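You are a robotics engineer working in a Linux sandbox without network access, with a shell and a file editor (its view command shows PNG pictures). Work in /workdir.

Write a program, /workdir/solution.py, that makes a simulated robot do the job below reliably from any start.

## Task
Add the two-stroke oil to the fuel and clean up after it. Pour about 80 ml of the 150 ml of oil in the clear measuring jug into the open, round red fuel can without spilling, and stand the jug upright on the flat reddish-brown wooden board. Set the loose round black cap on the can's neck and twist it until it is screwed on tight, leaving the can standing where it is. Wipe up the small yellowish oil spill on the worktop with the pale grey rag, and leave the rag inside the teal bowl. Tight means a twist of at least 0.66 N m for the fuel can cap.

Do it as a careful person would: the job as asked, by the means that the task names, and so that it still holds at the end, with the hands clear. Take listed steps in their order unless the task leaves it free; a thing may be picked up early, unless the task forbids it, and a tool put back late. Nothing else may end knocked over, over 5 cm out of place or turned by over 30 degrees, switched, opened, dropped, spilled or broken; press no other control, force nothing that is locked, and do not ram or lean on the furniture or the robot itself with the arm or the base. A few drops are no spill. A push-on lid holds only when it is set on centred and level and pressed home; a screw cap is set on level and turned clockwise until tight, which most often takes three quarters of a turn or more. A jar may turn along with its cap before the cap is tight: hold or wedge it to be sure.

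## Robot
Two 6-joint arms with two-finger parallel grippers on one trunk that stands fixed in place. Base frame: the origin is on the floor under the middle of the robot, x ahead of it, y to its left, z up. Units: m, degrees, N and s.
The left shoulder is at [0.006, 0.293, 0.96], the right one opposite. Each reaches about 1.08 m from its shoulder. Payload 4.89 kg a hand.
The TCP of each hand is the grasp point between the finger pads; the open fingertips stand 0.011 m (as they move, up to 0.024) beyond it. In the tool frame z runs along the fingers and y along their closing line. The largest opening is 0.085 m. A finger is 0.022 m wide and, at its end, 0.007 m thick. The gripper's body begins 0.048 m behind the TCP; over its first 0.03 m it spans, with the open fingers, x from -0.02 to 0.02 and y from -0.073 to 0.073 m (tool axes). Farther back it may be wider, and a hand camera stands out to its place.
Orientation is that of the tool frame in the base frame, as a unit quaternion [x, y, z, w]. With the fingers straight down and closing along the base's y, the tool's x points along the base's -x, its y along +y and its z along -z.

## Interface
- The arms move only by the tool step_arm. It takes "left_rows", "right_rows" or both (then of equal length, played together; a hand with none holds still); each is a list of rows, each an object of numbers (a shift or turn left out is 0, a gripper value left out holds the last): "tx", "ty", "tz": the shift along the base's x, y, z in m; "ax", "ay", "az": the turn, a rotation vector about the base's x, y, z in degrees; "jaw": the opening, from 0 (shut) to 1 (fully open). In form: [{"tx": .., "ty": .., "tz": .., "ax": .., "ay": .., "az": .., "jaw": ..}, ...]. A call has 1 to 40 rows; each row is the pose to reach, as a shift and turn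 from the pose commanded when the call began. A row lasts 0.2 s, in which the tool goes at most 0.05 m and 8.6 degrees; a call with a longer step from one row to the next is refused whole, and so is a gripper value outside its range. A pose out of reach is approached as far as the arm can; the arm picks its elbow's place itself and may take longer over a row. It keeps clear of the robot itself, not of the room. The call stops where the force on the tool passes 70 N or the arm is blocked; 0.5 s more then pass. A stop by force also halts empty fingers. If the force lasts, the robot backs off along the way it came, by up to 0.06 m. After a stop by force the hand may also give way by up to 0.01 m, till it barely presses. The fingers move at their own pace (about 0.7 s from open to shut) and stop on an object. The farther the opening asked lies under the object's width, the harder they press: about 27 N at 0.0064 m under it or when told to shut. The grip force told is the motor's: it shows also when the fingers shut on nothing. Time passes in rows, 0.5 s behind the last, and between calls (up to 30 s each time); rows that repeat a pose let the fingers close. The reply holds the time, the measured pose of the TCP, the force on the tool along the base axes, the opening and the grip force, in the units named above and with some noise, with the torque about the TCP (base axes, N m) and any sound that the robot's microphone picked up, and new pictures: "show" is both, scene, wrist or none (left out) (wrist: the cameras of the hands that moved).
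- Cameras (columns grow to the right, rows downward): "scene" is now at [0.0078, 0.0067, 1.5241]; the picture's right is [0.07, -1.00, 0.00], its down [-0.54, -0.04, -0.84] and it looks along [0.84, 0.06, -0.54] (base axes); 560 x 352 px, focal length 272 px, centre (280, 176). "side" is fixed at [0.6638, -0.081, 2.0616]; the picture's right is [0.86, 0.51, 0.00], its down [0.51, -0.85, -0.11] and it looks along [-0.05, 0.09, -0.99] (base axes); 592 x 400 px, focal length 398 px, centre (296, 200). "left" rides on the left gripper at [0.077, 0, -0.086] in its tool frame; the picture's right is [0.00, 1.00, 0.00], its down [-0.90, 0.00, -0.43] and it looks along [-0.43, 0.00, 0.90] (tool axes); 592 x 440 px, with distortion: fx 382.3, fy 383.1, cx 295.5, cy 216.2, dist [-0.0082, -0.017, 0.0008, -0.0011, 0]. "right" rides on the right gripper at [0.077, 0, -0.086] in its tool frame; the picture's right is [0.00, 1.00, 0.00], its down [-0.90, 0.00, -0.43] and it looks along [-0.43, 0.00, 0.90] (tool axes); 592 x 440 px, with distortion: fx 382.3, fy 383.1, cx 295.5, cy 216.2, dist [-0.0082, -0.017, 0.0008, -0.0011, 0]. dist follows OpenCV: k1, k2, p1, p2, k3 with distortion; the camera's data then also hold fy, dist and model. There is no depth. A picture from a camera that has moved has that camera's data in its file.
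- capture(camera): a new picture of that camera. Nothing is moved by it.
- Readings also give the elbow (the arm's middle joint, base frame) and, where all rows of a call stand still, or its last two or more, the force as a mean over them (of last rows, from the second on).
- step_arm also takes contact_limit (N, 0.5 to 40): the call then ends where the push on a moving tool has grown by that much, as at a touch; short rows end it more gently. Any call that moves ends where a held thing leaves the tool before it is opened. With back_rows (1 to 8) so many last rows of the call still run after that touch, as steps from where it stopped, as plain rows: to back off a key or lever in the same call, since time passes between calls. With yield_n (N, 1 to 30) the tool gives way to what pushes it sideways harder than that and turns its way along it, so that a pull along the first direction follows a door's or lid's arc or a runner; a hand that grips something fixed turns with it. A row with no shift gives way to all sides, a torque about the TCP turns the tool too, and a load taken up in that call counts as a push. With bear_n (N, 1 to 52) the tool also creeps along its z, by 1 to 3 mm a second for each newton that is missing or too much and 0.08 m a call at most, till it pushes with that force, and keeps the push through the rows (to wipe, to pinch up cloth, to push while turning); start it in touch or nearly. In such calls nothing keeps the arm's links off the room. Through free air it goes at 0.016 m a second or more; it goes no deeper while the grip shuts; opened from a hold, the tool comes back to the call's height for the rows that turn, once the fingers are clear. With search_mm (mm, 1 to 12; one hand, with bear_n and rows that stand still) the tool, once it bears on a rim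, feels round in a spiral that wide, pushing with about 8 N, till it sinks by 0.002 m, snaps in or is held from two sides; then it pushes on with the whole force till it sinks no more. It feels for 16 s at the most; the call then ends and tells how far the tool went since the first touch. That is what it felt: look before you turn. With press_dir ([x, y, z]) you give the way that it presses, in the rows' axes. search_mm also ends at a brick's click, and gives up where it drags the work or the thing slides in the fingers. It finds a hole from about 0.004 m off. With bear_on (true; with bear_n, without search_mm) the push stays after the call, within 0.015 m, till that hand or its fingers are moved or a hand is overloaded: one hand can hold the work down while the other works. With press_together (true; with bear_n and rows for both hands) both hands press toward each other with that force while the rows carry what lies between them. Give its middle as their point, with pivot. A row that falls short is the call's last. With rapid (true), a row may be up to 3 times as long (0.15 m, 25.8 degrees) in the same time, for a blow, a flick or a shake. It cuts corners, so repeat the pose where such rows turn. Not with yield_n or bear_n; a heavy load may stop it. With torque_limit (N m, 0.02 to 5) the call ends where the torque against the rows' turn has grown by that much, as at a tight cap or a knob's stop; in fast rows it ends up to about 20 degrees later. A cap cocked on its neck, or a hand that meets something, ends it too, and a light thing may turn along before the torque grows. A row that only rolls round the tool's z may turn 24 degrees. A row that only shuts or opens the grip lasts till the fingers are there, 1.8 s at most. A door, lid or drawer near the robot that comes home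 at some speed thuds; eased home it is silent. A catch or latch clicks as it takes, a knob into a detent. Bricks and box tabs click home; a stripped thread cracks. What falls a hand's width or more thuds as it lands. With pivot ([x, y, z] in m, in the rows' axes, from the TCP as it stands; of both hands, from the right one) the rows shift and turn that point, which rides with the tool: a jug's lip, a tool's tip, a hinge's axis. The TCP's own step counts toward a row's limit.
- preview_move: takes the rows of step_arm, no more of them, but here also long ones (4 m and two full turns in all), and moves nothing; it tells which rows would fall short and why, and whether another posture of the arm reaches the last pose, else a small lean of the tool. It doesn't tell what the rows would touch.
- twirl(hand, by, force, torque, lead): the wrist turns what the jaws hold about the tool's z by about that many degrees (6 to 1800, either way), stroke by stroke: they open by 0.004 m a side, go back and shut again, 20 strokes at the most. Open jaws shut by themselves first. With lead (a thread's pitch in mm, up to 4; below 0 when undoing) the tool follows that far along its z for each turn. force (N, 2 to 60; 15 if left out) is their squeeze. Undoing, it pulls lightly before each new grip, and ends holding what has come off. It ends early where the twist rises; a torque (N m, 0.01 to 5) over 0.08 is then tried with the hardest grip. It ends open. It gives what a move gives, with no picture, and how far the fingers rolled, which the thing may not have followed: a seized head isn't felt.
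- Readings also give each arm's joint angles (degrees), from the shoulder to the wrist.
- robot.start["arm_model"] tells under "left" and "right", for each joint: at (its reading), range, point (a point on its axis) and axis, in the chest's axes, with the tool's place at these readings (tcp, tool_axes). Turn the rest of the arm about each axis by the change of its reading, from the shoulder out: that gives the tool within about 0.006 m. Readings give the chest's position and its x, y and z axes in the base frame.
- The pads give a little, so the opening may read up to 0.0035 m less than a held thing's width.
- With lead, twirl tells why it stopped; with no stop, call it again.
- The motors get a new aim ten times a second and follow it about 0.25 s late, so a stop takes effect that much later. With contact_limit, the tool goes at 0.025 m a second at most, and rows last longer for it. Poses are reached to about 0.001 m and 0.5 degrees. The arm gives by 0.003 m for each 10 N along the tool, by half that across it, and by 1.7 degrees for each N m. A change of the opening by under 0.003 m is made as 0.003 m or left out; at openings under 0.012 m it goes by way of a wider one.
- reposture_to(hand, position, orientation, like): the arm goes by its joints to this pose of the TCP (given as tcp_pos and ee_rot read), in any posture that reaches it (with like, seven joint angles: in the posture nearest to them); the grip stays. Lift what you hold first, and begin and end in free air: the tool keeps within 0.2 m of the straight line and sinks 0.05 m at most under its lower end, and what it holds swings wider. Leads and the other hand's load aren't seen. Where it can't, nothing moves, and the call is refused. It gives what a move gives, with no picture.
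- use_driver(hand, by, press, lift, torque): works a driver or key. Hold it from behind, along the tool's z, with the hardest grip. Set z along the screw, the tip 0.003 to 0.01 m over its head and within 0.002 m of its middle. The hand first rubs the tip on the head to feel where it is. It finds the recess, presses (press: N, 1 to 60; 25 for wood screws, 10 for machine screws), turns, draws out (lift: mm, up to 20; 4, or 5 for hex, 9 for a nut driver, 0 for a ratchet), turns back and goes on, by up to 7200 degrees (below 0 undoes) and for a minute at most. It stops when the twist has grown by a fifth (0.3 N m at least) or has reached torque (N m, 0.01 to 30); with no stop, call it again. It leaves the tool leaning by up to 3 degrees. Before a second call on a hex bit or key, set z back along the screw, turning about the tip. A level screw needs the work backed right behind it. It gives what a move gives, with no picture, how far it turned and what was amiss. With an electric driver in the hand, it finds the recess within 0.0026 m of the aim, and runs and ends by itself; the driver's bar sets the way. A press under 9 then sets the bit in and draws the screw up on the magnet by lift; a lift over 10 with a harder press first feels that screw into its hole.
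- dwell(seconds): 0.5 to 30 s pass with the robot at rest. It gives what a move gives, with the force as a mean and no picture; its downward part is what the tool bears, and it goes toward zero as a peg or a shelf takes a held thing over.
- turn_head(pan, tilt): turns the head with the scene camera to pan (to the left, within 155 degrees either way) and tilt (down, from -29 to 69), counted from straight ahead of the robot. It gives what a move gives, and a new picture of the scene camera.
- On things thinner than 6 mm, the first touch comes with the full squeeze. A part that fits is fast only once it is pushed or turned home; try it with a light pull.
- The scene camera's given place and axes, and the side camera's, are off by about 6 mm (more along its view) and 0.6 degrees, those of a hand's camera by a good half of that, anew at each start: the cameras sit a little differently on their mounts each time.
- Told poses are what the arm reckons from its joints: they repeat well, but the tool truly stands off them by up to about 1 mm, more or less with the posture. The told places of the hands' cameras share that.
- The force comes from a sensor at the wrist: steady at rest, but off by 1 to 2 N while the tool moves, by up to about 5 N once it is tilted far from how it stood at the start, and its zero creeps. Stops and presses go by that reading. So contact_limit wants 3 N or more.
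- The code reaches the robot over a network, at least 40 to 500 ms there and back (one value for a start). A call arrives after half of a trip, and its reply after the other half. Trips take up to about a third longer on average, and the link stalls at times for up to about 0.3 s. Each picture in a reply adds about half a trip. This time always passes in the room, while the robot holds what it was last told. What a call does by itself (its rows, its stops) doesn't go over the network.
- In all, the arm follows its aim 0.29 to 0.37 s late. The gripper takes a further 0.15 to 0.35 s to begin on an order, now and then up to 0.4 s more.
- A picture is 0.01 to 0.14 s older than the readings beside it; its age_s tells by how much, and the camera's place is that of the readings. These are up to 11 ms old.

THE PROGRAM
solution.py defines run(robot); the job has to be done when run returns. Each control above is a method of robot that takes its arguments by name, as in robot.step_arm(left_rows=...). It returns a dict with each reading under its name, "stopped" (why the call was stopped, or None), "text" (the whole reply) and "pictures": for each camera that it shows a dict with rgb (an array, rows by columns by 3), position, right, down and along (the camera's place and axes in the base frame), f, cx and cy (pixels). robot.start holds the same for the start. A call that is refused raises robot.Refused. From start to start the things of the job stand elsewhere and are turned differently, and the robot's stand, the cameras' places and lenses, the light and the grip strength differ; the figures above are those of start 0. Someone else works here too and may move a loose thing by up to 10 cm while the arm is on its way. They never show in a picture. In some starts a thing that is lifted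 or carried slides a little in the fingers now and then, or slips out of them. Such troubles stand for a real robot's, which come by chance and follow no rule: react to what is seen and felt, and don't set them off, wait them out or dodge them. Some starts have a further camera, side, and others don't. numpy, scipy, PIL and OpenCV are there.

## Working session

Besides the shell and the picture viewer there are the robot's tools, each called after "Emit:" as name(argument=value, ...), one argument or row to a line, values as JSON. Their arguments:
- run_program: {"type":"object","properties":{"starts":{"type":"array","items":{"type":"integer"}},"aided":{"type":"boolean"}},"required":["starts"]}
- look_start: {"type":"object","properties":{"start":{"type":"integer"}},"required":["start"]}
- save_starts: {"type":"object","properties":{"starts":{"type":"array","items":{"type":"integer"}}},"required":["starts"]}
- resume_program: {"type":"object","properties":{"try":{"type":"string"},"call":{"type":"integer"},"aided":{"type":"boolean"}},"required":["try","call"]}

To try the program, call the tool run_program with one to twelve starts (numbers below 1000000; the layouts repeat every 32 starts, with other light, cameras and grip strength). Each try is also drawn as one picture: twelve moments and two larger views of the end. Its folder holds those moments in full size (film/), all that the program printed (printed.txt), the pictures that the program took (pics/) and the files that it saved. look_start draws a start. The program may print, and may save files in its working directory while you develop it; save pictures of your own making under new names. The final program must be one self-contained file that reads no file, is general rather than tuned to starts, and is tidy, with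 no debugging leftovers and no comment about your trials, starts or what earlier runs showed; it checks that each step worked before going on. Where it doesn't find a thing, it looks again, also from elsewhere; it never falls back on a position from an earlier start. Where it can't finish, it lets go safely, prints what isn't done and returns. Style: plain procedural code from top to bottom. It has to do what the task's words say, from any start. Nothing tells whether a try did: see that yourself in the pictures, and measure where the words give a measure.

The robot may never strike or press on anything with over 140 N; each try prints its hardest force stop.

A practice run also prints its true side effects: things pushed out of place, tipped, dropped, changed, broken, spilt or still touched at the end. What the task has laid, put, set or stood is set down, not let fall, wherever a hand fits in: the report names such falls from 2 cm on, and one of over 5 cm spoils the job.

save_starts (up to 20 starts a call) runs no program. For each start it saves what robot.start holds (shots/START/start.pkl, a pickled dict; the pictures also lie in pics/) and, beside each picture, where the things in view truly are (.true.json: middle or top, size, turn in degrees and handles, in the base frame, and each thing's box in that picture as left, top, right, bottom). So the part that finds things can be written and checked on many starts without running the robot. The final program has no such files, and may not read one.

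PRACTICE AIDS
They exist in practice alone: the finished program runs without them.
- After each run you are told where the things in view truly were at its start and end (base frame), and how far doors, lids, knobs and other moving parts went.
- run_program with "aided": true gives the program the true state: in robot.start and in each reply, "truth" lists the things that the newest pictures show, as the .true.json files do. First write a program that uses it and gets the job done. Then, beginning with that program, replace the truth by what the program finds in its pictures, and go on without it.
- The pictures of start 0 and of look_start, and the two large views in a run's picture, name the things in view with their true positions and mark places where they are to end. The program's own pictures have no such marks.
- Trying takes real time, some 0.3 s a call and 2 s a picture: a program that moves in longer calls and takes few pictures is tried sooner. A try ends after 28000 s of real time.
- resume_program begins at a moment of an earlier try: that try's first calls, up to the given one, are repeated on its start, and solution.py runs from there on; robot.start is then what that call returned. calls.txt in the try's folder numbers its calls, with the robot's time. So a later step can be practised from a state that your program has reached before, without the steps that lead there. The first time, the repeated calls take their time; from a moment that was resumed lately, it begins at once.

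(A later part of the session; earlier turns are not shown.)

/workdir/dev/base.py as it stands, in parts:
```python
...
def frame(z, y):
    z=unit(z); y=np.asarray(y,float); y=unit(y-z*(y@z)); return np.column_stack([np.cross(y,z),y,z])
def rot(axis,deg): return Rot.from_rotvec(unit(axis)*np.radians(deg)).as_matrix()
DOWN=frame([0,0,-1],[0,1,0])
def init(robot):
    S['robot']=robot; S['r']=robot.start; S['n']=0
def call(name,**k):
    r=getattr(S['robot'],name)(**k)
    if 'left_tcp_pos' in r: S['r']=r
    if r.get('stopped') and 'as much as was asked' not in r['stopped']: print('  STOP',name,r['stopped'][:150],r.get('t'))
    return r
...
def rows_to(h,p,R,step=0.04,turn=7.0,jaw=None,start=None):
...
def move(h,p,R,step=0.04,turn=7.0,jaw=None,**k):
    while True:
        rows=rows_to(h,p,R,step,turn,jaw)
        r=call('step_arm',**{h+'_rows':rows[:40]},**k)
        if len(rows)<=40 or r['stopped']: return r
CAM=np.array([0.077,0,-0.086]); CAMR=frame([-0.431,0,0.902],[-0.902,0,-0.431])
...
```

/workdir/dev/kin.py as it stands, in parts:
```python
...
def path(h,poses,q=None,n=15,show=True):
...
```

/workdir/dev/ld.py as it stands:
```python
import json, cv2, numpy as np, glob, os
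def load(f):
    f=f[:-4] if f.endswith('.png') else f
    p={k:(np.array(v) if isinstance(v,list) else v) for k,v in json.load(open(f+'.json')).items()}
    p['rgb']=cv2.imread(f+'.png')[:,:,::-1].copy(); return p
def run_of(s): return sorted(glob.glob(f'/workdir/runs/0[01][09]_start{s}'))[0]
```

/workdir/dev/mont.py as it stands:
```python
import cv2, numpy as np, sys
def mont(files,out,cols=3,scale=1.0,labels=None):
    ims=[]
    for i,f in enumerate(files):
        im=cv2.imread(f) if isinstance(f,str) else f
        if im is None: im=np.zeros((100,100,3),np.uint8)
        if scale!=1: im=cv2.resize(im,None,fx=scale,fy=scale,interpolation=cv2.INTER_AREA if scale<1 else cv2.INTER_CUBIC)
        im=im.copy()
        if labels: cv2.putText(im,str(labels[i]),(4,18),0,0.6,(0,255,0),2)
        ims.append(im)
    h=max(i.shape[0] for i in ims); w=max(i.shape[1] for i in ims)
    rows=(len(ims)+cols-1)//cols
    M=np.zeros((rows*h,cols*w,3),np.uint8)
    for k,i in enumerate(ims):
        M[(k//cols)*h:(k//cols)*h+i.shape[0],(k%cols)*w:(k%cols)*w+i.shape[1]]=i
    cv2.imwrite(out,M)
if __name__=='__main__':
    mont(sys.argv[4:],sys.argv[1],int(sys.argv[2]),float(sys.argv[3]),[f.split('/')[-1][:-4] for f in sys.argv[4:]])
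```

```bash
cd /workdir; ls runs/010_start5 runs/010_start5/pics | head -120; cat runs/010_start5/calls.txt | head -100; cat shots/0/pics/000_scene.true.json | head -c 3000
```

```text
runs/010_start5:
calls.txt
film
film.png
pics
printed.txt
solution.py

runs/010_start5/pics:
000_left.json
000_left.png
000_right.json
000_right.png
000_scene.json
000_scene.png
000_side.json
000_side.png
001_scene.json
001_scene.png
004_left.json
004_left.png
008_right.json
008_right.png
010_right.json
010_right.png
013_right.json
013_right.png
015_right.json
015_right.png
017_right.json
017_right.png
019_right.json
019_right.png
022_right.json
022_right.png
024_right.json
024_right.png
025_scene.json
025_scene.png
027_right.json
027_right.png
028_scene.json
028_scene.png
031_right.json
031_right.png
032_scene.json
032_scene.png
036_right.json
036_right.png
039_right.json
039_right.png
041_right.json
041_right.png
042_scene.json
042_scene.png
044_right.json
044_right.png
049_right.json
049_right.png
053_right.json
053_right.png
055_right.json
055_right.png
057_right.json
057_right.png
060_right.json
060_right.png
062_right.json
062_right.png
064_right.json
064_right.png
067_right.json
067_right.png
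068_scene.json
068_scene.png
071_left.json
071_left.png
076_right.json
076_right.png
105_right.json
105_right.png
111_left.json
111_left.png
114_left.json
114_left.png
116_left.json
116_left.png
123_left.json
123_left.png
131_scene.json
131_scene.png
133_left.json
133_left.png
138_left.json
138_left.png
1 0.1 s capture
2 1.6 s step_arm
3 3.5 s step_arm
4 3.5 s capture
5 6.1 s step_arm
6 8.8 s step_arm
7 8.8 s capture
8 10.4 s step_arm
9 10.4 s capture
10 11.5 s step_arm
11 11.6 s capture
12 12.5 s step_arm
13 12.6 s capture
14 14.7 s step_arm
15 14.8 s capture
16 16.3 s step_arm
17 16.4 s capture
18 17.7 s step_arm
19 17.8 s capture
20 20.7 s step_arm
21 20.7 s capture
22 20.8 s capture
23 24.1 s step_arm
24 24.2 s capture
25 24.5 s capture
26 30.6 s step_arm
27 30.7 s capture
28 30.7 s capture
29 36.7 s step_arm
30 40.2 s dwell
31 40.3 s capture
32 48.6 s step_arm
33 48.7 s capture
34 51.4 s step_arm
35 51.4 s capture
36 51.5 s capture
37 54.0 s step_arm
38 54.1 s capture
39 57.3 s step_arm
40 58.6 s step_arm
41 60.3 s step_arm
42 60.4 s capture
43 62.1 s step_arm
44 64.8 s step_arm
45 64.8 s capture
46 68.2 s step_arm
47 68.2 s capture
48 69.6 s step_arm
49 69.6 s capture
50 70.7 s step_arm
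51 70.8 s capture
52 73.0 s step_arm
53 73.1 s capture
54 75.3 s step_arm
55 75.3 s capture
56 77.7 s step_arm
57 77.7 s capture
58 77.8 s capture
59 81.1 s step_arm
60 82.4 s step_arm
61 82.5 s capture
62 86.4 s step_arm
63 88.6 s step_arm
64 91.2 s step_arm
65 91.2 s capture
66 93.3 s step_arm
67 95.0 s step_arm
68 102.3 s step_arm
69 103.4 s step_arm
70 104.5 s step_arm
71 106.2 s step_arm
72 107.3 s step_arm
73 108.4 s step_arm
74 109.5 s step_arm
75 110.6 s step_arm
76 111.7 s step_arm
77 112.8 s step_arm
78 113.9 s step_arm
79 115.0 s step_arm
80 116.1 s step_arm
81 117.2 s step_arm
82 118.3 s step_arm
83 119.4 s step_arm
84 120.5 s step_arm
85 121.6 s step_arm
86 122.7 s step_arm
87 124.7 s step_arm
88 126.0 s step_arm
89 126.0 s capture
90 127.8 s step_arm
91 129.1 s step_arm
92 131.3 s step_arm
93 134.7 s step_arm
94 134.7 s capture
95 136.4 s step_arm
96 136.5 s capture
97 137.6 s step_arm
98 137.7 s capture
99 138.6 s step_arm
100 140.8 s step_arm
{"time_s": 0.0, "things": [{"name": "measuring jug", "centre": [0.54, 0.055, 1.012], "size": [0.173, 0.12, 0.145], "yaw": -90.0, "tilt": 0, "foot_top_z": [0.94, 1.085], "handles": [[0.54, -0.025, 1.02]], "box": [240, 194, 307, 262]}, {"name": "fuel can", "centre": [0.57, -0.15, 1.04], "size": [0.12, 0.117, 0.2], "yaw": -90.0, "tilt": 0, "foot_top_z": [0.94, 1.14], "box": [326, 180, 377, 259]}, {"name": "cedar plaque", "centre": [0.77, -0.21, 0.949], "size": [0.26, 0.15, 0.019], "yaw": -90.0, "tilt": 0, "foot_top_z": [0.94, 0.959], "box": [318, 184, 402, 218]}, {"name": "shop rag", "centre": [0.747, 0.353, 0.944], "corners": [[0.82, 0.28, 0.941], [0.818, 0.418, 0.952], [0.68, 0.423, 0.941], [0.684, 0.277, 0.946]], "top_z": 0.964, "own_corners": [[0.68, 0.423, 0.941], [0.679, 0.416, 0.942], [0.679, 0.412, 0.944], [0.688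, 0.417, 0.946]], "lies_open": 0.29, "box": [168, 183, 220, 212]}, {"name": "water pan", "top": [0.8, 0.09, 0.944], "size": [0.163, 0.163], "yaw": -90.0}]}
```

View /workdir/start0/pics/000_scene.png

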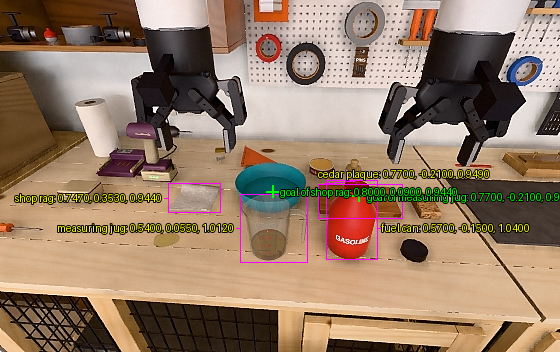

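View /workdir/runs/010_start5/pics/004_left.png

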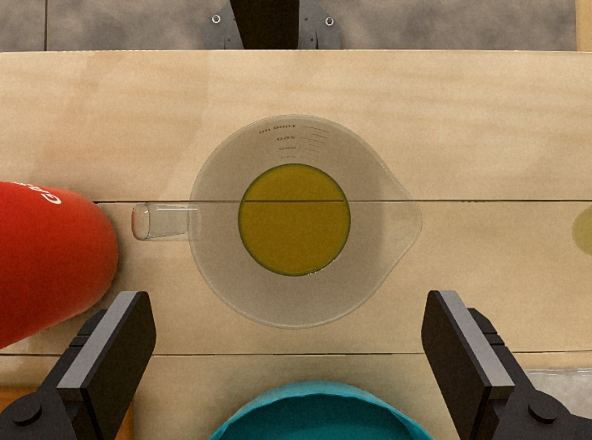

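```bash
cd /workdir/runs/010_start5/pics; python3 /workdir/dev/mont.py /workdir/dev/m.png 3 0.75 010_right.png 015_right.png 019_right.png 024_right.png 031_right.png 036_right.png 039_right.png 044_right.png 049_right.png
```

```text
(no output)
```

View /workdir/dev/m.png

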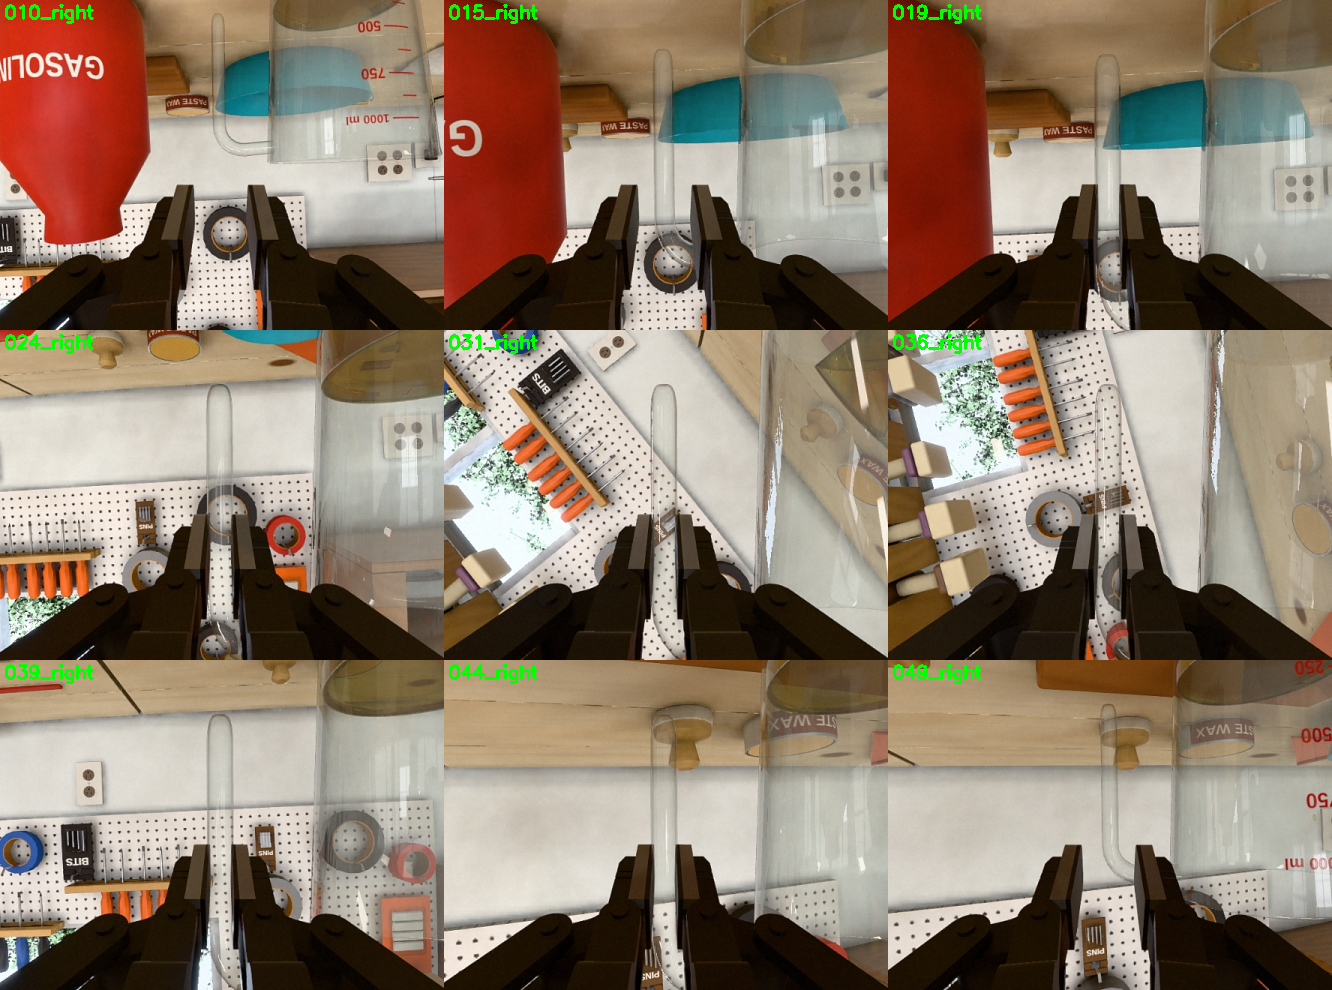

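```bash
cd /workdir/runs/003_start0; ls *.png *.pkl | head -40; python3 /workdir/dev/mont.py /workdir/dev/m.png 3 0.75 can_top.png cap_top.png spill.png rag.png ../006_start0/top1.png ../006_start0/top2.png
```

```text
can_obl.pkl
can_obl.png
can_top.pkl
can_top.png
cap_top.pkl
cap_top.png
film.png
jug_obl.pkl
jug_obl.png
jug_top.pkl
jug_top.png
rag.pkl
rag.png
spill.pkl
spill.png
```

View /workdir/dev/m.png

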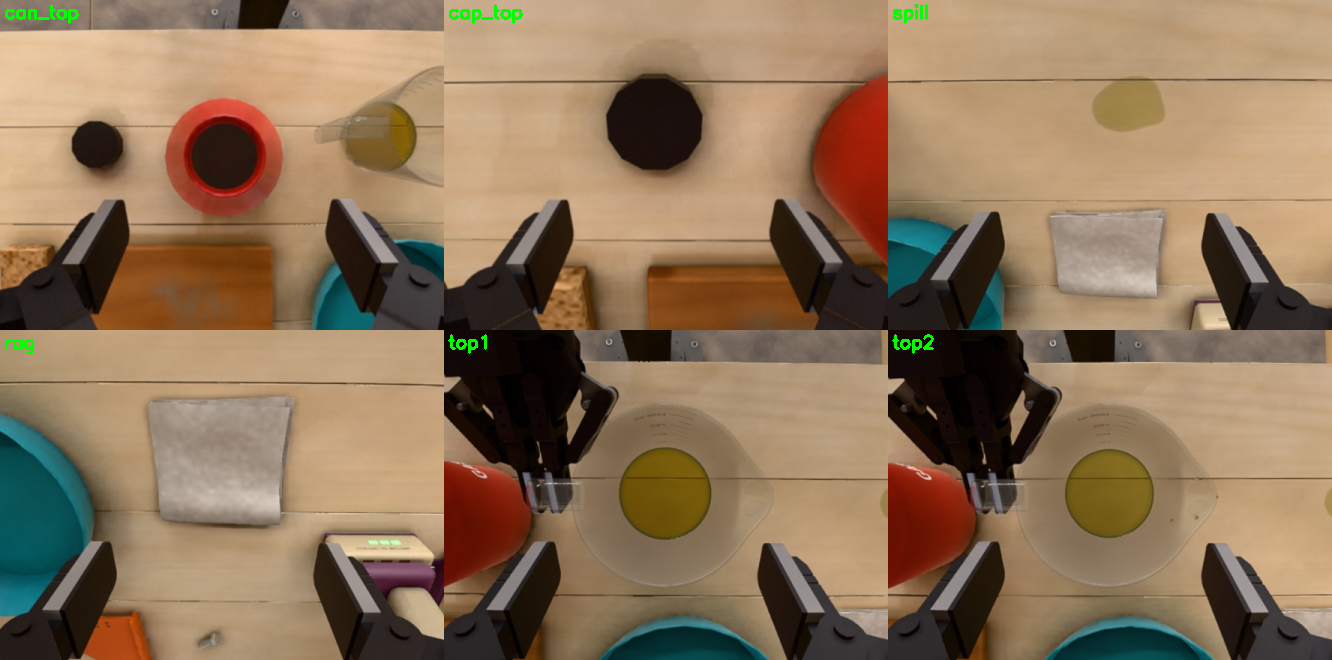

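```bash
cd /workdir/dev; cat > vis.py <<'EOF'
import cv2
import numpy as np
from scipy.ndimage import gaussian_filter1d, map_coordinates
from scipy.optimize import least_squares
from scipy.spatial.transform import Rotation
X, Y, Z = np.eye(3)

def unit(v):
    return np.asarray(v, float) / np.linalg.norm(v)

def turn(axis, degrees):
    return Rotation.from_rotvec(unit(axis) * np.radians(degrees)).as_matrix()

def make_view(picture, mount=np.zeros(6)):
    axes = np.column_stack([picture[name] for name in ('right', 'down', 'along')])
    view = {'eye': np.array(picture['position'], float), 'axes': axes,
            'focal': np.array([picture['f'], picture.get('fy', picture['f'])]),
            'centre': np.array([picture['cx'], picture['cy']]),
            'dist': picture.get('dist', np.zeros(5)),
            'rgb': picture['rgb'].astype(np.float32)}
    return remounted(view, mount)

def remounted(view, mount):
    return dict(view, eye=view['eye'] + view['axes'] @ mount[:3],
                axes=view['axes'] @ Rotation.from_rotvec(mount[3:]).as_matrix())

def project(view, points):
    local = (points - view['eye']) @ view['axes']
    depth = np.maximum(local[..., 2], 1e-3)
    x, y = local[..., 0] / depth, local[..., 1] / depth
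    k1, k2, p1, p2, k3 = view['dist']
    r2 = np.minimum(x * x + y * y, 2.0)
    gain = 1 + r2 * (k1 + r2 * (k2 + r2 * k3))
    u = x * gain + 2 * p1 * x * y + p2 * (r2 + 2 * x * x)
    v = y * gain + 2 * p2 * x * y + p1 * (r2 + 2 * y * y)
    return np.stack([u, v], -1) * view['focal'] + view['centre']

def tones(rgb):
    logs = np.log(rgb + 6)
    return np.stack([logs[..., 0] - logs[..., 1], logs[..., 2] - logs[..., 1], logs[..., 1]], -1)

def circle(centre, radius, count=120):
    a = np.linspace(0, 2 * np.pi, count, endpoint=False)
    return centre + radius * np.column_stack([np.cos(a), np.sin(a), 0 * a])
EOF
cat > t1.py <<'EOF'
from vis import *
from ld import *
import pickle
# radial profiles of oil edge and rim in the standing top views
out=[]
for s in range(1,13):
    p=load(run_of(s)+'/pics/004_left'); v=make_view(p); T=tones(v['rgb'])
    m=(cv2.GaussianBlur(T[...,1],(0,0),1)<-0.85).astype(np.uint8); m[:, :200]=0; m[:,400:]=0; m[300:]=0
    m=cv2.morphologyEx(m,cv2.MORPH_CLOSE,np.ones((5,5)))
    n,l,st,ce=cv2.connectedComponentsWithStats(m); k=1+st[1:,4].argmax(); c=ce[k]; r=np.sqrt(st[k,4]/np.pi)
    a=np.linspace(0,2*np.pi,180,endpoint=False); rr=np.arange(48,64,1.0)
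    P=[map_coordinates(v['rgb'][...,ch],[c[1]+np.sin(a)[:,None]*rr,c[0]+np.cos(a)[:,None]*rr],order=3).mean(0) for ch in range(3)]
    print(s,'f %.1f'%p['f'],'r %.2f'%r,'G',P[1].round().astype(int)[2:14],'B',P[2].round().astype(int)[2:14])
EOF
python3 t1.py; python3 -c "
import pickle;m=pickle.load(open('/workdir/shots/0/start.pkl','rb'))['arm_model'];print(m['left']['range'],m['right']['range'])"
```

```text
1 f 382.3 r 54.91 G [ 87  86  84  80  72  71 100 121 122 121 121 121] B [ 8  9 12 15 18 28 64 90 93 93 93 93]
2 f 382.3 r 55.85 G [ 79  78  77  73  67  59  62  92 102 101 101 102] B [ 6  7  8  9 11 13 26 64 80 80 81 81]
3 f 382.3 r 56.82 G [73 73 72 69 64 58 56 67 82 88 89 89] B [ 4  4  5  6  6  8 13 31 51 60 61 61]
4 f 382.3 r 54.70 G [ 82  80  75  68  63  78 100 105 104 104 104 104] B [ 6  7  9 10 15 39 66 74 74 74 74 74]
5 f 382.3 r 56.18 G [ 89  89  89  84  79  67  67 113 119 115 116 116] B [ 7  8 10 11 15 13 23 75 86 83 84 85]
6 f 382.3 r 54.92 G [ 84  83  78  72  61  71 106 109 107 108 108 107] B [ 6  9  9 13 11 31 73 79 79 79 79 79]
7 f 382.3 r 54.86 G [ 97  97  92  87  74  75 128 135 131 131 131 131] B [  9  12  14  19  18  30  92 105 102 103 103 102]
8 f 382.3 r 56.06 G [ 77  77  76  70  66  52  72 105 103 102 102 103] B [ 4  6  8  8 12  6 32 71 70 70 70 71]
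9 f 382.3 r 56.80 G [ 85  84  85  82  75  69  56  79 111 108 107 107] B [ 6  6  8  9  9 13  9 41 80 80 80 80]
10 f 382.3 r 56.40 G [64 64 63 58 54 42 56 84 81 80 80 79] B [ 2  3  5  4  7  1 21 54 53 53 52 52]
11 f 382.3 r 54.78 G [ 91  90  89  85  79  78  96 119 127 127 127 127] B [  9  10  13  17  22  33  61  89 100 101 101 101]
12 f 382.3 r 56.00 G [ 77  77  76  72  67  59  63  95 104 102 102 102] B [ 5  6  7  8 11 11 24 63 76 75 75 75]
[[-170.0, 170.0], [-95.0, 112.0], [0.0, 0.0], [2.0, 164.0], [-66.0, 273.0], [-170.0, 170.0], [-175.0, 175.0]] [[-170.0, 170.0], [-95.0, 112.0], [0.0, 0.0], [2.0, 164.0], [-66.0, 273.0], [-170.0, 170.0], [-175.0, 175.0]]
```

```bash
cd /workdir/dev; cat > t2.py <<'EOF'
from vis import *
from ld import *
import pickle
acc=[];imgs=[]
for s in range(1,13):
    p=load(run_of(s)+'/pics/004_left'); v=make_view(p); T=tones(v['rgb'])
    m=(cv2.GaussianBlur(T[...,1],(0,0),1)<-0.85).astype(np.uint8); m[:, :200]=0; m[:,400:]=0; m[300:]=0
    m=cv2.morphologyEx(m,cv2.MORPH_CLOSE,np.ones((5,5)))
    n,l,st,ce=cv2.connectedComponentsWithStats(m); k=1+st[1:,4].argmax(); c=ce[k]
    # rim circle in pixels: maximise outward rise of log G
    a=np.radians(np.r_[np.arange(45,165,2.),np.arange(195,315,2.)]); G=cv2.GaussianBlur(T[...,2],(0,0),0.8)
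    def sc(q):
        f=lambda r: map_coordinates(G,[q[1]+np.sin(a)*r,q[0]+np.cos(a)*r],order=1)
        return np.clip(f(q[2]+1.2)-f(q[2]-1.2),-.05,.12).mean()
    best=max(((c[0]+dx,c[1]+dy,r) for dx in np.arange(-5,5.1,1) for dy in np.arange(-5,5.1,1) for r in np.arange(102,112,1.)),key=sc)
    best=max(((best[0]+dx,best[1]+dy,best[2]+r) for dx in np.arange(-1,1.1,.2) for dy in np.arange(-1,1.1,.2) for r in np.arange(-1,1.1,.2)),key=sc)
    rr=best[2]+np.arange(-6,5,1.)
    prof=[map_coordinates(T[...,ch],[best[1]+np.sin(a)[:,None]*rr,best[0]+np.cos(a)[:,None]*rr],order=3).mean(0) for ch in (2,1)]
    print(s,np.round(best,1),'%.3f'%sc(best),'G',((prof[0]-prof[0][-1])*100).round().astype(int),'B/G',((prof[1]-prof[1][-1])*100).round().astype(int))
    sc_=best[2]/0.06; xs=np.arange(-0.11,0.085,0.00025); ys=np.arange(-0.07,0.07,0.00025)
    im=cv2.remap(v['rgb'],(best[0]+xs[None,:]*sc_+0*ys[:,None]).astype(np.float32),(best[1]+ys[:,None]*sc_+0*xs[None,:]).astype(np.float32),cv2.INTER_CUBIC)
    acc.append(im/im[20:60,100:200].mean((0,1)))
A=np.mean(acc,0); np.save('jugmean.npy',A)
im=np.clip((A-0.6)/0.5*255,0,255).astype(np.uint8); im=cv2.resize(im,None,fx=1.5,fy=1.5)
for x in np.arange(-0.1,0.081,0.02): u=int((x+0.11)/0.00025*1.5); cv2.line(im,(u,0),(u,15),(0,0,255),1); cv2.putText(im,'%.2f'%x,(u-15,28),0,0.4,(0,0,255),1)
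for y in np.arange(-0.06,0.061,0.02): u=int((y+0.07)/0.00025*1.5); cv2.line(im,(0,u),(15,u),(0,0,255),1); cv2.putText(im,'%.2f'%y,(18,u+4),0,0.4,(0,0,255),1)
cv2.imwrite('m.png',im[:,:,::-1])
EOF
python3 t2.py
```

```text
1 [286.6 212.5 106. ] 0.091 G [-17 -13  -8  -9 -12 -12  -5   0   0   0   0] B/G [2 3 4 4 3 1 1 1 0 0 0]
2 [294.9 222.1 108. ] 0.096 G [-19 -14  -8 -10 -13 -13  -6   0   0   0   0] B/G [2 3 4 4 3 2 1 1 0 0 0]
3 [301.9 215.4 110.2] 0.080 G [-19 -14 -11 -11 -12 -11  -6  -2   0   0   0] B/G [1 3 4 3 2 1 2 1 0 0 0]
4 [298.8 217.4 103.8] 0.095 G [-20 -17 -11 -11 -14 -13  -7  -1   0   0   0] B/G [1 2 4 4 2 1 1 1 1 0 0]
5 [294.  221.8 107.8] 0.101 G [-18 -14  -7 -10 -13 -13  -5   1   1   0   0] B/G [1 2 4 3 2 1 1 1 0 0 0]
6 [304.4 218.8 104.2] 0.101 G [-21 -18 -11 -10 -14 -14  -8  -1   0   0   0] B/G [1 2 4 4 3 1 1 1 0 0 0]
7 [296.7 216.7 104.8] 0.108 G [-19 -16  -8 -10 -14 -15  -5   1   0   0   0] B/G [1 2 4 3 2 1 1 1 0 0 0]
8 [295.1 219.9 106.6] 0.101 G [-17 -15  -8  -9 -13 -14  -6   1   0   0   0] B/G [1 1 4 3 2 0 1 2 0 0 0]
9 [302.9 221.3 109.6] 0.102 G [-19 -14  -7 -10 -13 -14  -5   1   0   0   0] B/G [1 3 5 4 3 1 2 1 0 0 0]
10 [299.8 218.7 106.8] 0.109 G [-21 -17  -8 -10 -15 -16  -6   1   0   0   0] B/G [0 2 5 4 2 1 1 2 0 0 0]
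11 [293.2 213.3 106.8] 0.079 G [-16 -13  -9 -10 -12 -11  -6  -1   0   0   0] B/G [2 3 4 4 3 2 1 1 1 0 0]
12 [304.1 215.6 107.8] 0.099 G [-20 -16  -9 -10 -14 -13  -7   0   0   0   0] B/G [1 2 4 4 2 1 1 1 0 0 0]
```

View /workdir/dev/m.png

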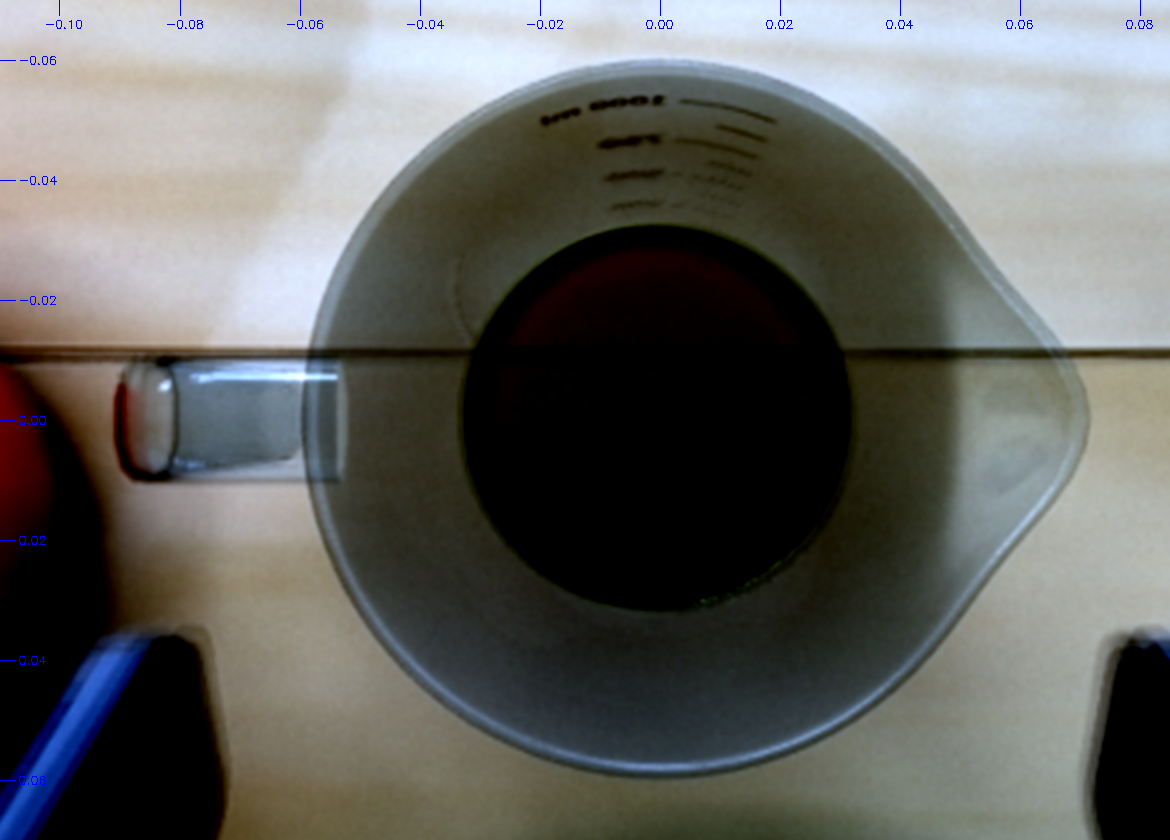

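```bash
cd /workdir/dev; cat > t3.py <<'EOF'
from vis import *
A=np.load('jugmean.npy'); G=np.log(A[...,1]); 
a=np.radians(np.arange(-180,180,2.)); 
def r0(a): return 0.06+0.0115*np.exp(-(a/0.4)**2)
off=np.arange(-0.002,0.002,0.00002); rr=r0(a)[:,None]+off
P=map_coordinates(G,[(np.sin(a)[:,None]*rr+0.07)/0.00025,(np.cos(a)[:,None]*rr+0.11)/0.00025],order=3)
D=gaussian_filter1d(P,8,axis=1,order=1); r=r0(a)+off[D.argmax(1)]
def mod(q,a): return q[0]+q[1]*np.cos(a)+q[2]*np.sin(a)+q[3]*np.exp(-np.abs((a-q[5])/q[4])**q[6])
s=least_squares(lambda q:(mod(q,a)-r)*1e3,[.06,0,0,.0115,.4,0,2],loss='cauchy',f_scale=.2); print(s.x); print(np.round(s.fun,2)[::3])
s=least_squares(lambda q:(mod(np.r_[q,2],a)-r)*1e3,[.06,0,0,.0115,.4,0],loss='cauchy',f_scale=.2); print(s.x); print(np.round(s.fun,2)[::3])
EOF
python3 t3.py
```

```text
[ 5.99143833e-02 -2.64739839e-05 -2.13839878e-04  1.16784451e-02
  3.12027906e-01 -4.18326764e-03  1.99664892e+00]
[ 0.04  0.1   0.04  0.03  0.01  0.06  0.04 -0.    0.03 -0.08 -0.11 -0.18
 -0.13 -0.21 -0.03 -0.17 -0.14 -0.08 -0.01 -0.02 -0.03 -0.03  0.12  0.11
  0.06  0.18 -0.08 -0.12  0.1   0.15 -0.12  0.14  0.11 -2.42 -3.22  0.1
  0.13  0.14  0.08  0.06  0.04 -0.03  0.02 -0.06 -0.08 -0.12 -0.1  -0.07
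 -0.08 -0.01  0.   -0.06 -0.01  0.01 -0.01  0.05  0.09  0.09  0.02  0.08]
[ 5.99145877e-02 -2.61428399e-05 -2.13886470e-04  1.16736770e-02
  3.12088984e-01 -4.16637268e-03]
[ 0.04  0.1   0.04  0.03  0.01  0.06  0.04 -0.    0.03 -0.08 -0.11 -0.18
 -0.13 -0.21 -0.03 -0.17 -0.14 -0.08 -0.01 -0.02 -0.03 -0.03  0.12  0.11
  0.06  0.18 -0.09 -0.12  0.1   0.16 -0.12  0.14  0.11 -2.42 -3.22  0.1
  0.12  0.14  0.08  0.06  0.04 -0.03  0.02 -0.06 -0.08 -0.12 -0.1  -0.07
 -0.08 -0.01  0.   -0.06 -0.01  0.01 -0.01  0.05  0.09  0.09  0.02  0.08]
```

```bash
cd /workdir/dev; cat > collect.py <<'EOF'
import sys; sys.path.insert(0,'/workdir/dev')
from base import *
def top_pose(eye,yaw=0,roll=0,slant=0):
    C=rot([0,0,1],yaw)@frame([0,0,-1],[1,0,0])@rot([0,1,0],roll)@rot([1,0,0],-slant)
    R=C@CAMR.T
    return np.asarray(eye)-R@CAM,R
def run(robot):
    init(robot)
    T={t['name']:t for t in robot.start['truth'] if 'centre' in t}
    C=np.array(T['fuel can']['centre'])*[1,1,0]+[0,0,.94]; dy=np.array([0,C[1]+0.15,0])
    J=np.array([0.54,0.069,0.94])+dy
    call('turn_head',pan=0,tilt=45)
    move('right',[0.4,-0.3,1.35],DOWN)
    for yaw,roll in ((0,0),(0,18),(0,-18),(75,0),(-75,0)):
        r=move('left',*top_pose(J+[0,0,0.33],yaw,roll,0),show='wrist'); print('L',yaw,roll,r['left_joint angles'])
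    for P in ([0.555,0.35,0.94],[0.747,0.353,0.94],[0.8,0.09,0.94]):
        P=np.array(P)+dy; r=move('left',P+[-0.03,0,0.28],DOWN,show='wrist')
    move('left',[0.4,0.4,1.35],DOWN)
    for yaw,roll in ((0,0),(0,18),(0,-18),(75,0),(-75,0)):
        r=move('right',*top_pose(C+[0,0,0.40],yaw,roll,0),show='wrist'); print('R',yaw,roll,r['right_joint angles'])
    r=move('right',np.array([0.77,-0.21,0.94])+dy+[-0.03,0,0.30],DOWN,show='wrist')
    P=np.array([0.55,-0.33,0.94])+dy
    r=move('right',*top_pose(P+[0,0,0.38]),show='wrist')
    r=move('right',*top_pose(P+[0,0,0.24]),show='wrist')
    move('right',[0.4,-0.4,1.35],DOWN)
    call('turn_head',pan=0,tilt=45)
EOF
cp collect.py ../solution.py
```

```text
(no output)
```

Emit:
run_program(
  starts=[1],
  aided=true,
)

```text
start 1: the program ran to its end; ended at 52 s after 21 calls; force stops 0; side effects: none; picture: runs/011_start1/film.png
truly, at the start (base frame, m): measuring jug middle [0.54, 0.055, 1.012], turned -90.0 degrees; fuel can middle [0.57, -0.15, 1.04], turned -90.0 degrees; cedar plaque middle [0.77, -0.21, 0.949], turned -90.0 degrees; shop rag middle [0.747, 0.353, 0.944], its own corners [[0.68, 0.423, 0.941], [0.679, 0.416, 0.942], [0.679, 0.412, 0.944], [0.688, 0.417, 0.946]], 29% lying open; water pan top [0.8, 0.09, 0.944], turned -90.0 degrees
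truly, at the end (base frame, m): measuring jug middle [0.54, 0.055, 1.012], turned -90.0 degrees; fuel can middle [0.57, -0.15, 1.04], turned -90.0 degrees; cedar plaque middle [0.77, -0.21, 0.949], turned -90.0 degrees; shop rag middle [0.747, 0.353, 0.944], its own corners [[0.68, 0.423, 0.941], [0.679, 0.416, 0.942], [0.679, 0.412, 0.944], [0.688, 0.417, 0.946]], 29% lying open; water pan top [0.8, 0.09, 0.944], turned -90.0 degrees; fuel can cap middle [0.55, -0.33, 0.95], turned -90.0 degrees
truly, parts that move: drill chuck wheel turns from 0 (shut) to 360 (open) degrees: -0 at the start, -0 to -0 on the way, -0 at the end; drill trigger slides from 0 (shut) to 8 (open) mm: -0 at the start, -0 to -0 on the way, -0 at the end; pack release latch turns from 0 (shut) to 25 (open) degrees: -0 at the start, -0 to -0 on the way, -0 at the end
L 0 0 [18.9, 32.0, 0.0, 43.3, 51.1, 82.3, 17.1]
L 0 18 [21.1, 37.2, 0.0, 34.4, 41.1, 95.3, 27.0]
L 0 -18 [16.2, 28.6, 0.0, 50.2, 57.4, 67.6, 7.9]
L 75 0 [9.3, 7.0, 0.0, 82.8, 87.1, 64.7, 83.3]
L -75 0 [32.2, 30.7, 0.0, 46.7, 57.9, 106.9, -39.9]
R 0 0 [11.6, 36.4, 0.0, 25.0, 36.6, 85.0, 10.5]
R 0 18 [9.0, 32.7, 0.0, 32.3, 41.0, 70.2, 0.7]
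R 0 -18 [14.1, 43.6, 0.0, 11.6, 25.6, 99.0, 20.8]
R 75 0 [25.0, 28.6, 0.0, 39.8, 51.5, 109.2, -47.3]
R -75 0 [0.5, 8.5, 0.0, 70.0, 71.6, 65.4, 74.3]
```

```bash
cd /workdir/runs/011_start1/pics; ls *.png | tr '\n' ' '; python3 /workdir/dev/mont.py /workdir/dev/m.png 4 0.55 $(ls *.png | grep -v ^000)
```

```text
000_left.png 000_right.png 000_scene.png 000_side.png 001_scene.png 003_left.png 004_left.png 006_left.png 007_left.png 009_left.png 011_left.png 012_left.png 014_left.png 017_right.png 018_right.png 019_right.png 021_right.png 022_right.png 024_right.png 025_right.png 027_right.png 029_scene.png 
```

View /workdir/dev/m.png

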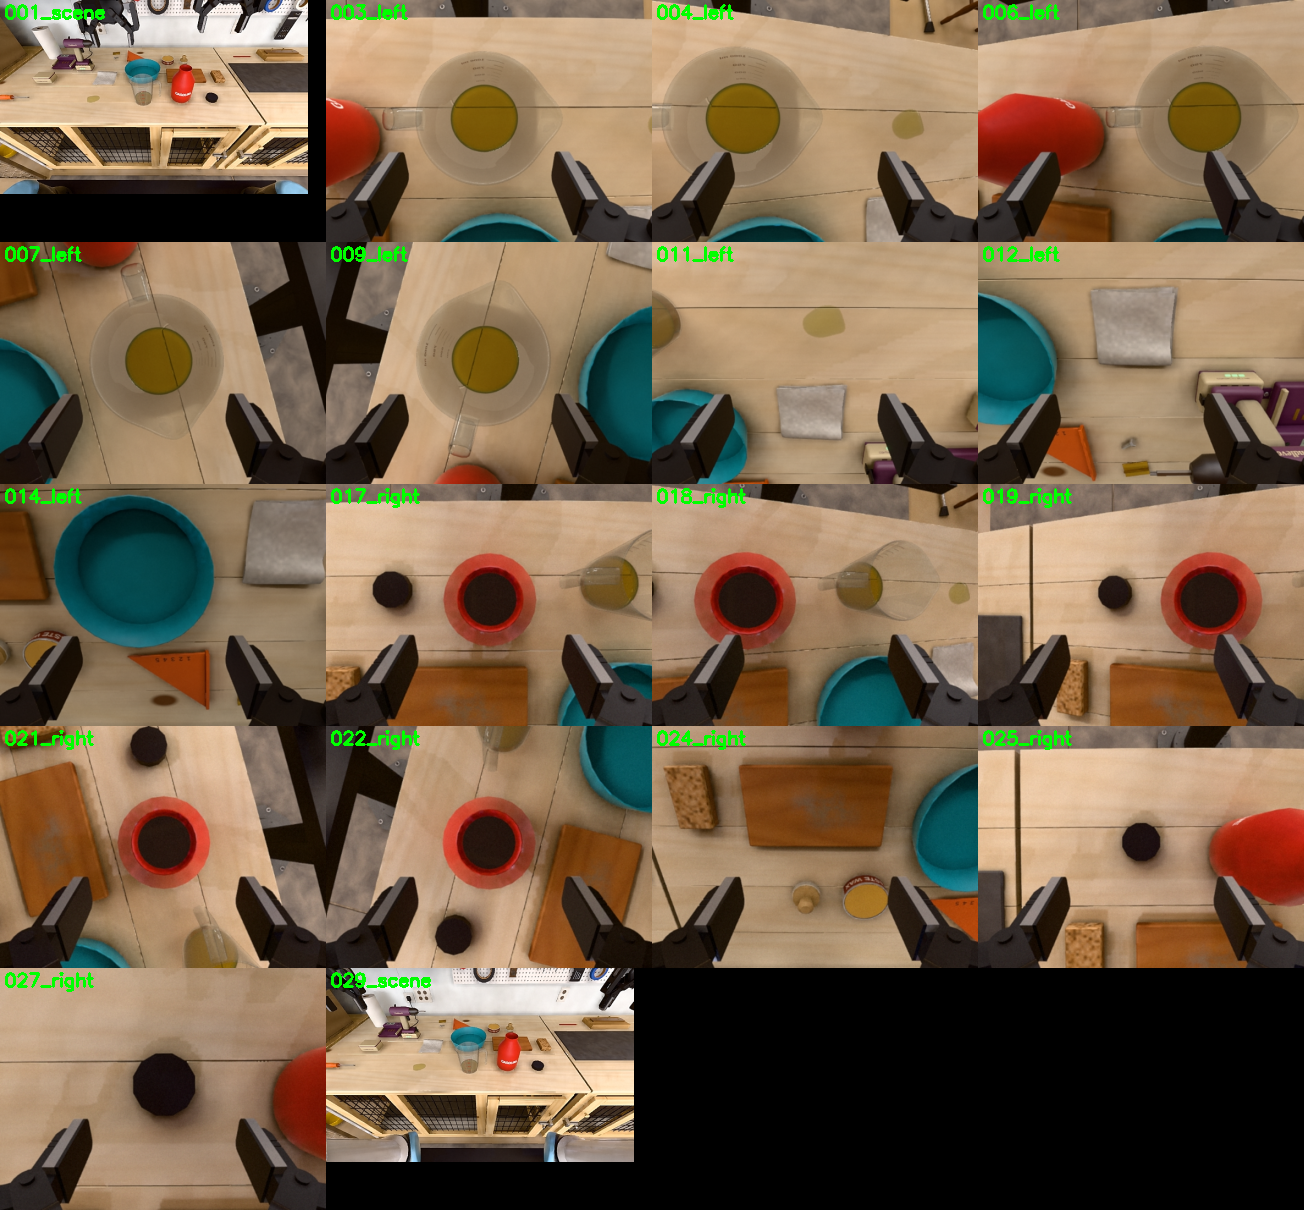

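```bash
cd /workdir/dev; cat > collect.py <<'EOF'
import sys; sys.path.insert(0,'/workdir/dev')
from base import *
def top_pose(eye,yaw=0,roll=0,slant=0):
    C=rot([0,0,1],yaw)@frame([0,0,-1],[1,0,0])@rot([0,1,0],roll)@rot([1,0,0],-slant)
    R=C@CAMR.T
    return np.asarray(eye)-R@CAM,R
def run(robot):
    init(robot); D={}
    def see(name,h,p,R):
        rows=rows_to(h,p,R); r=call('step_arm',**{h+'_rows':rows+rows[-1:]*2},show='wrist'); D[name]=r['pictures'][h]
    T={t['name']:t for t in robot.start['truth'] if 'centre' in t}
    C=np.array(T['fuel can']['centre'])*[1,1,0]+[0,0,.94]; dy=np.array([0,C[1]+0.15,0]); D['dy']=dy
    J=np.array([0.54,0.069,0.94])+dy
    D['scene0']=call('turn_head',pan=0,tilt=42)['pictures']['scene']
    move('right',[0.4,-0.35,1.35],DOWN)
    for i,(yaw,roll) in enumerate(((-15,0),(45,16),(45,-16),(105,0),(45,0))):
        see('jug%d'%i,'left',*top_pose(J+[0,0,0.33],yaw,roll,0))
    see('jugoff','left',*top_pose(J+[0.06,0.08,0.33],45))
    for n,P in dict(spill=[0.555,0.35,0.94],rag=[0.747,0.353,0.94],bowl=[0.8,0.09,0.94]).items():
        see(n,'left',np.array(P)+dy+[-0.03,0,0.28],DOWN)
    move('left',[0.4,0.45,1.35],DOWN)
    for i,(yaw,roll) in enumerate(((15,0),(-45,16),(-45,-16),(-105,0),(-45,0))):
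        see('can%d'%i,'right',*top_pose(C+[0,0,0.38],yaw,roll,0))
    see('board','right',np.array([0.77,-0.21,0.94])+dy+[-0.03,0,0.30],DOWN)
    P=np.array([0.55,-0.33,0.94])+dy
    see('cap0','right',*top_pose(P+[0,0,0.38],-45))
    see('cap1','right',*top_pose(P+[0,0,0.24],-45))
    move('right',[0.4,-0.45,1.35],DOWN)
    D['scene1']=call('capture',camera='scene')['pictures']['scene']
    pickle.dump(D,open('D.pkl','wb'))
EOF
cp collect.py ../solution.py
```

```text
(no output)
```

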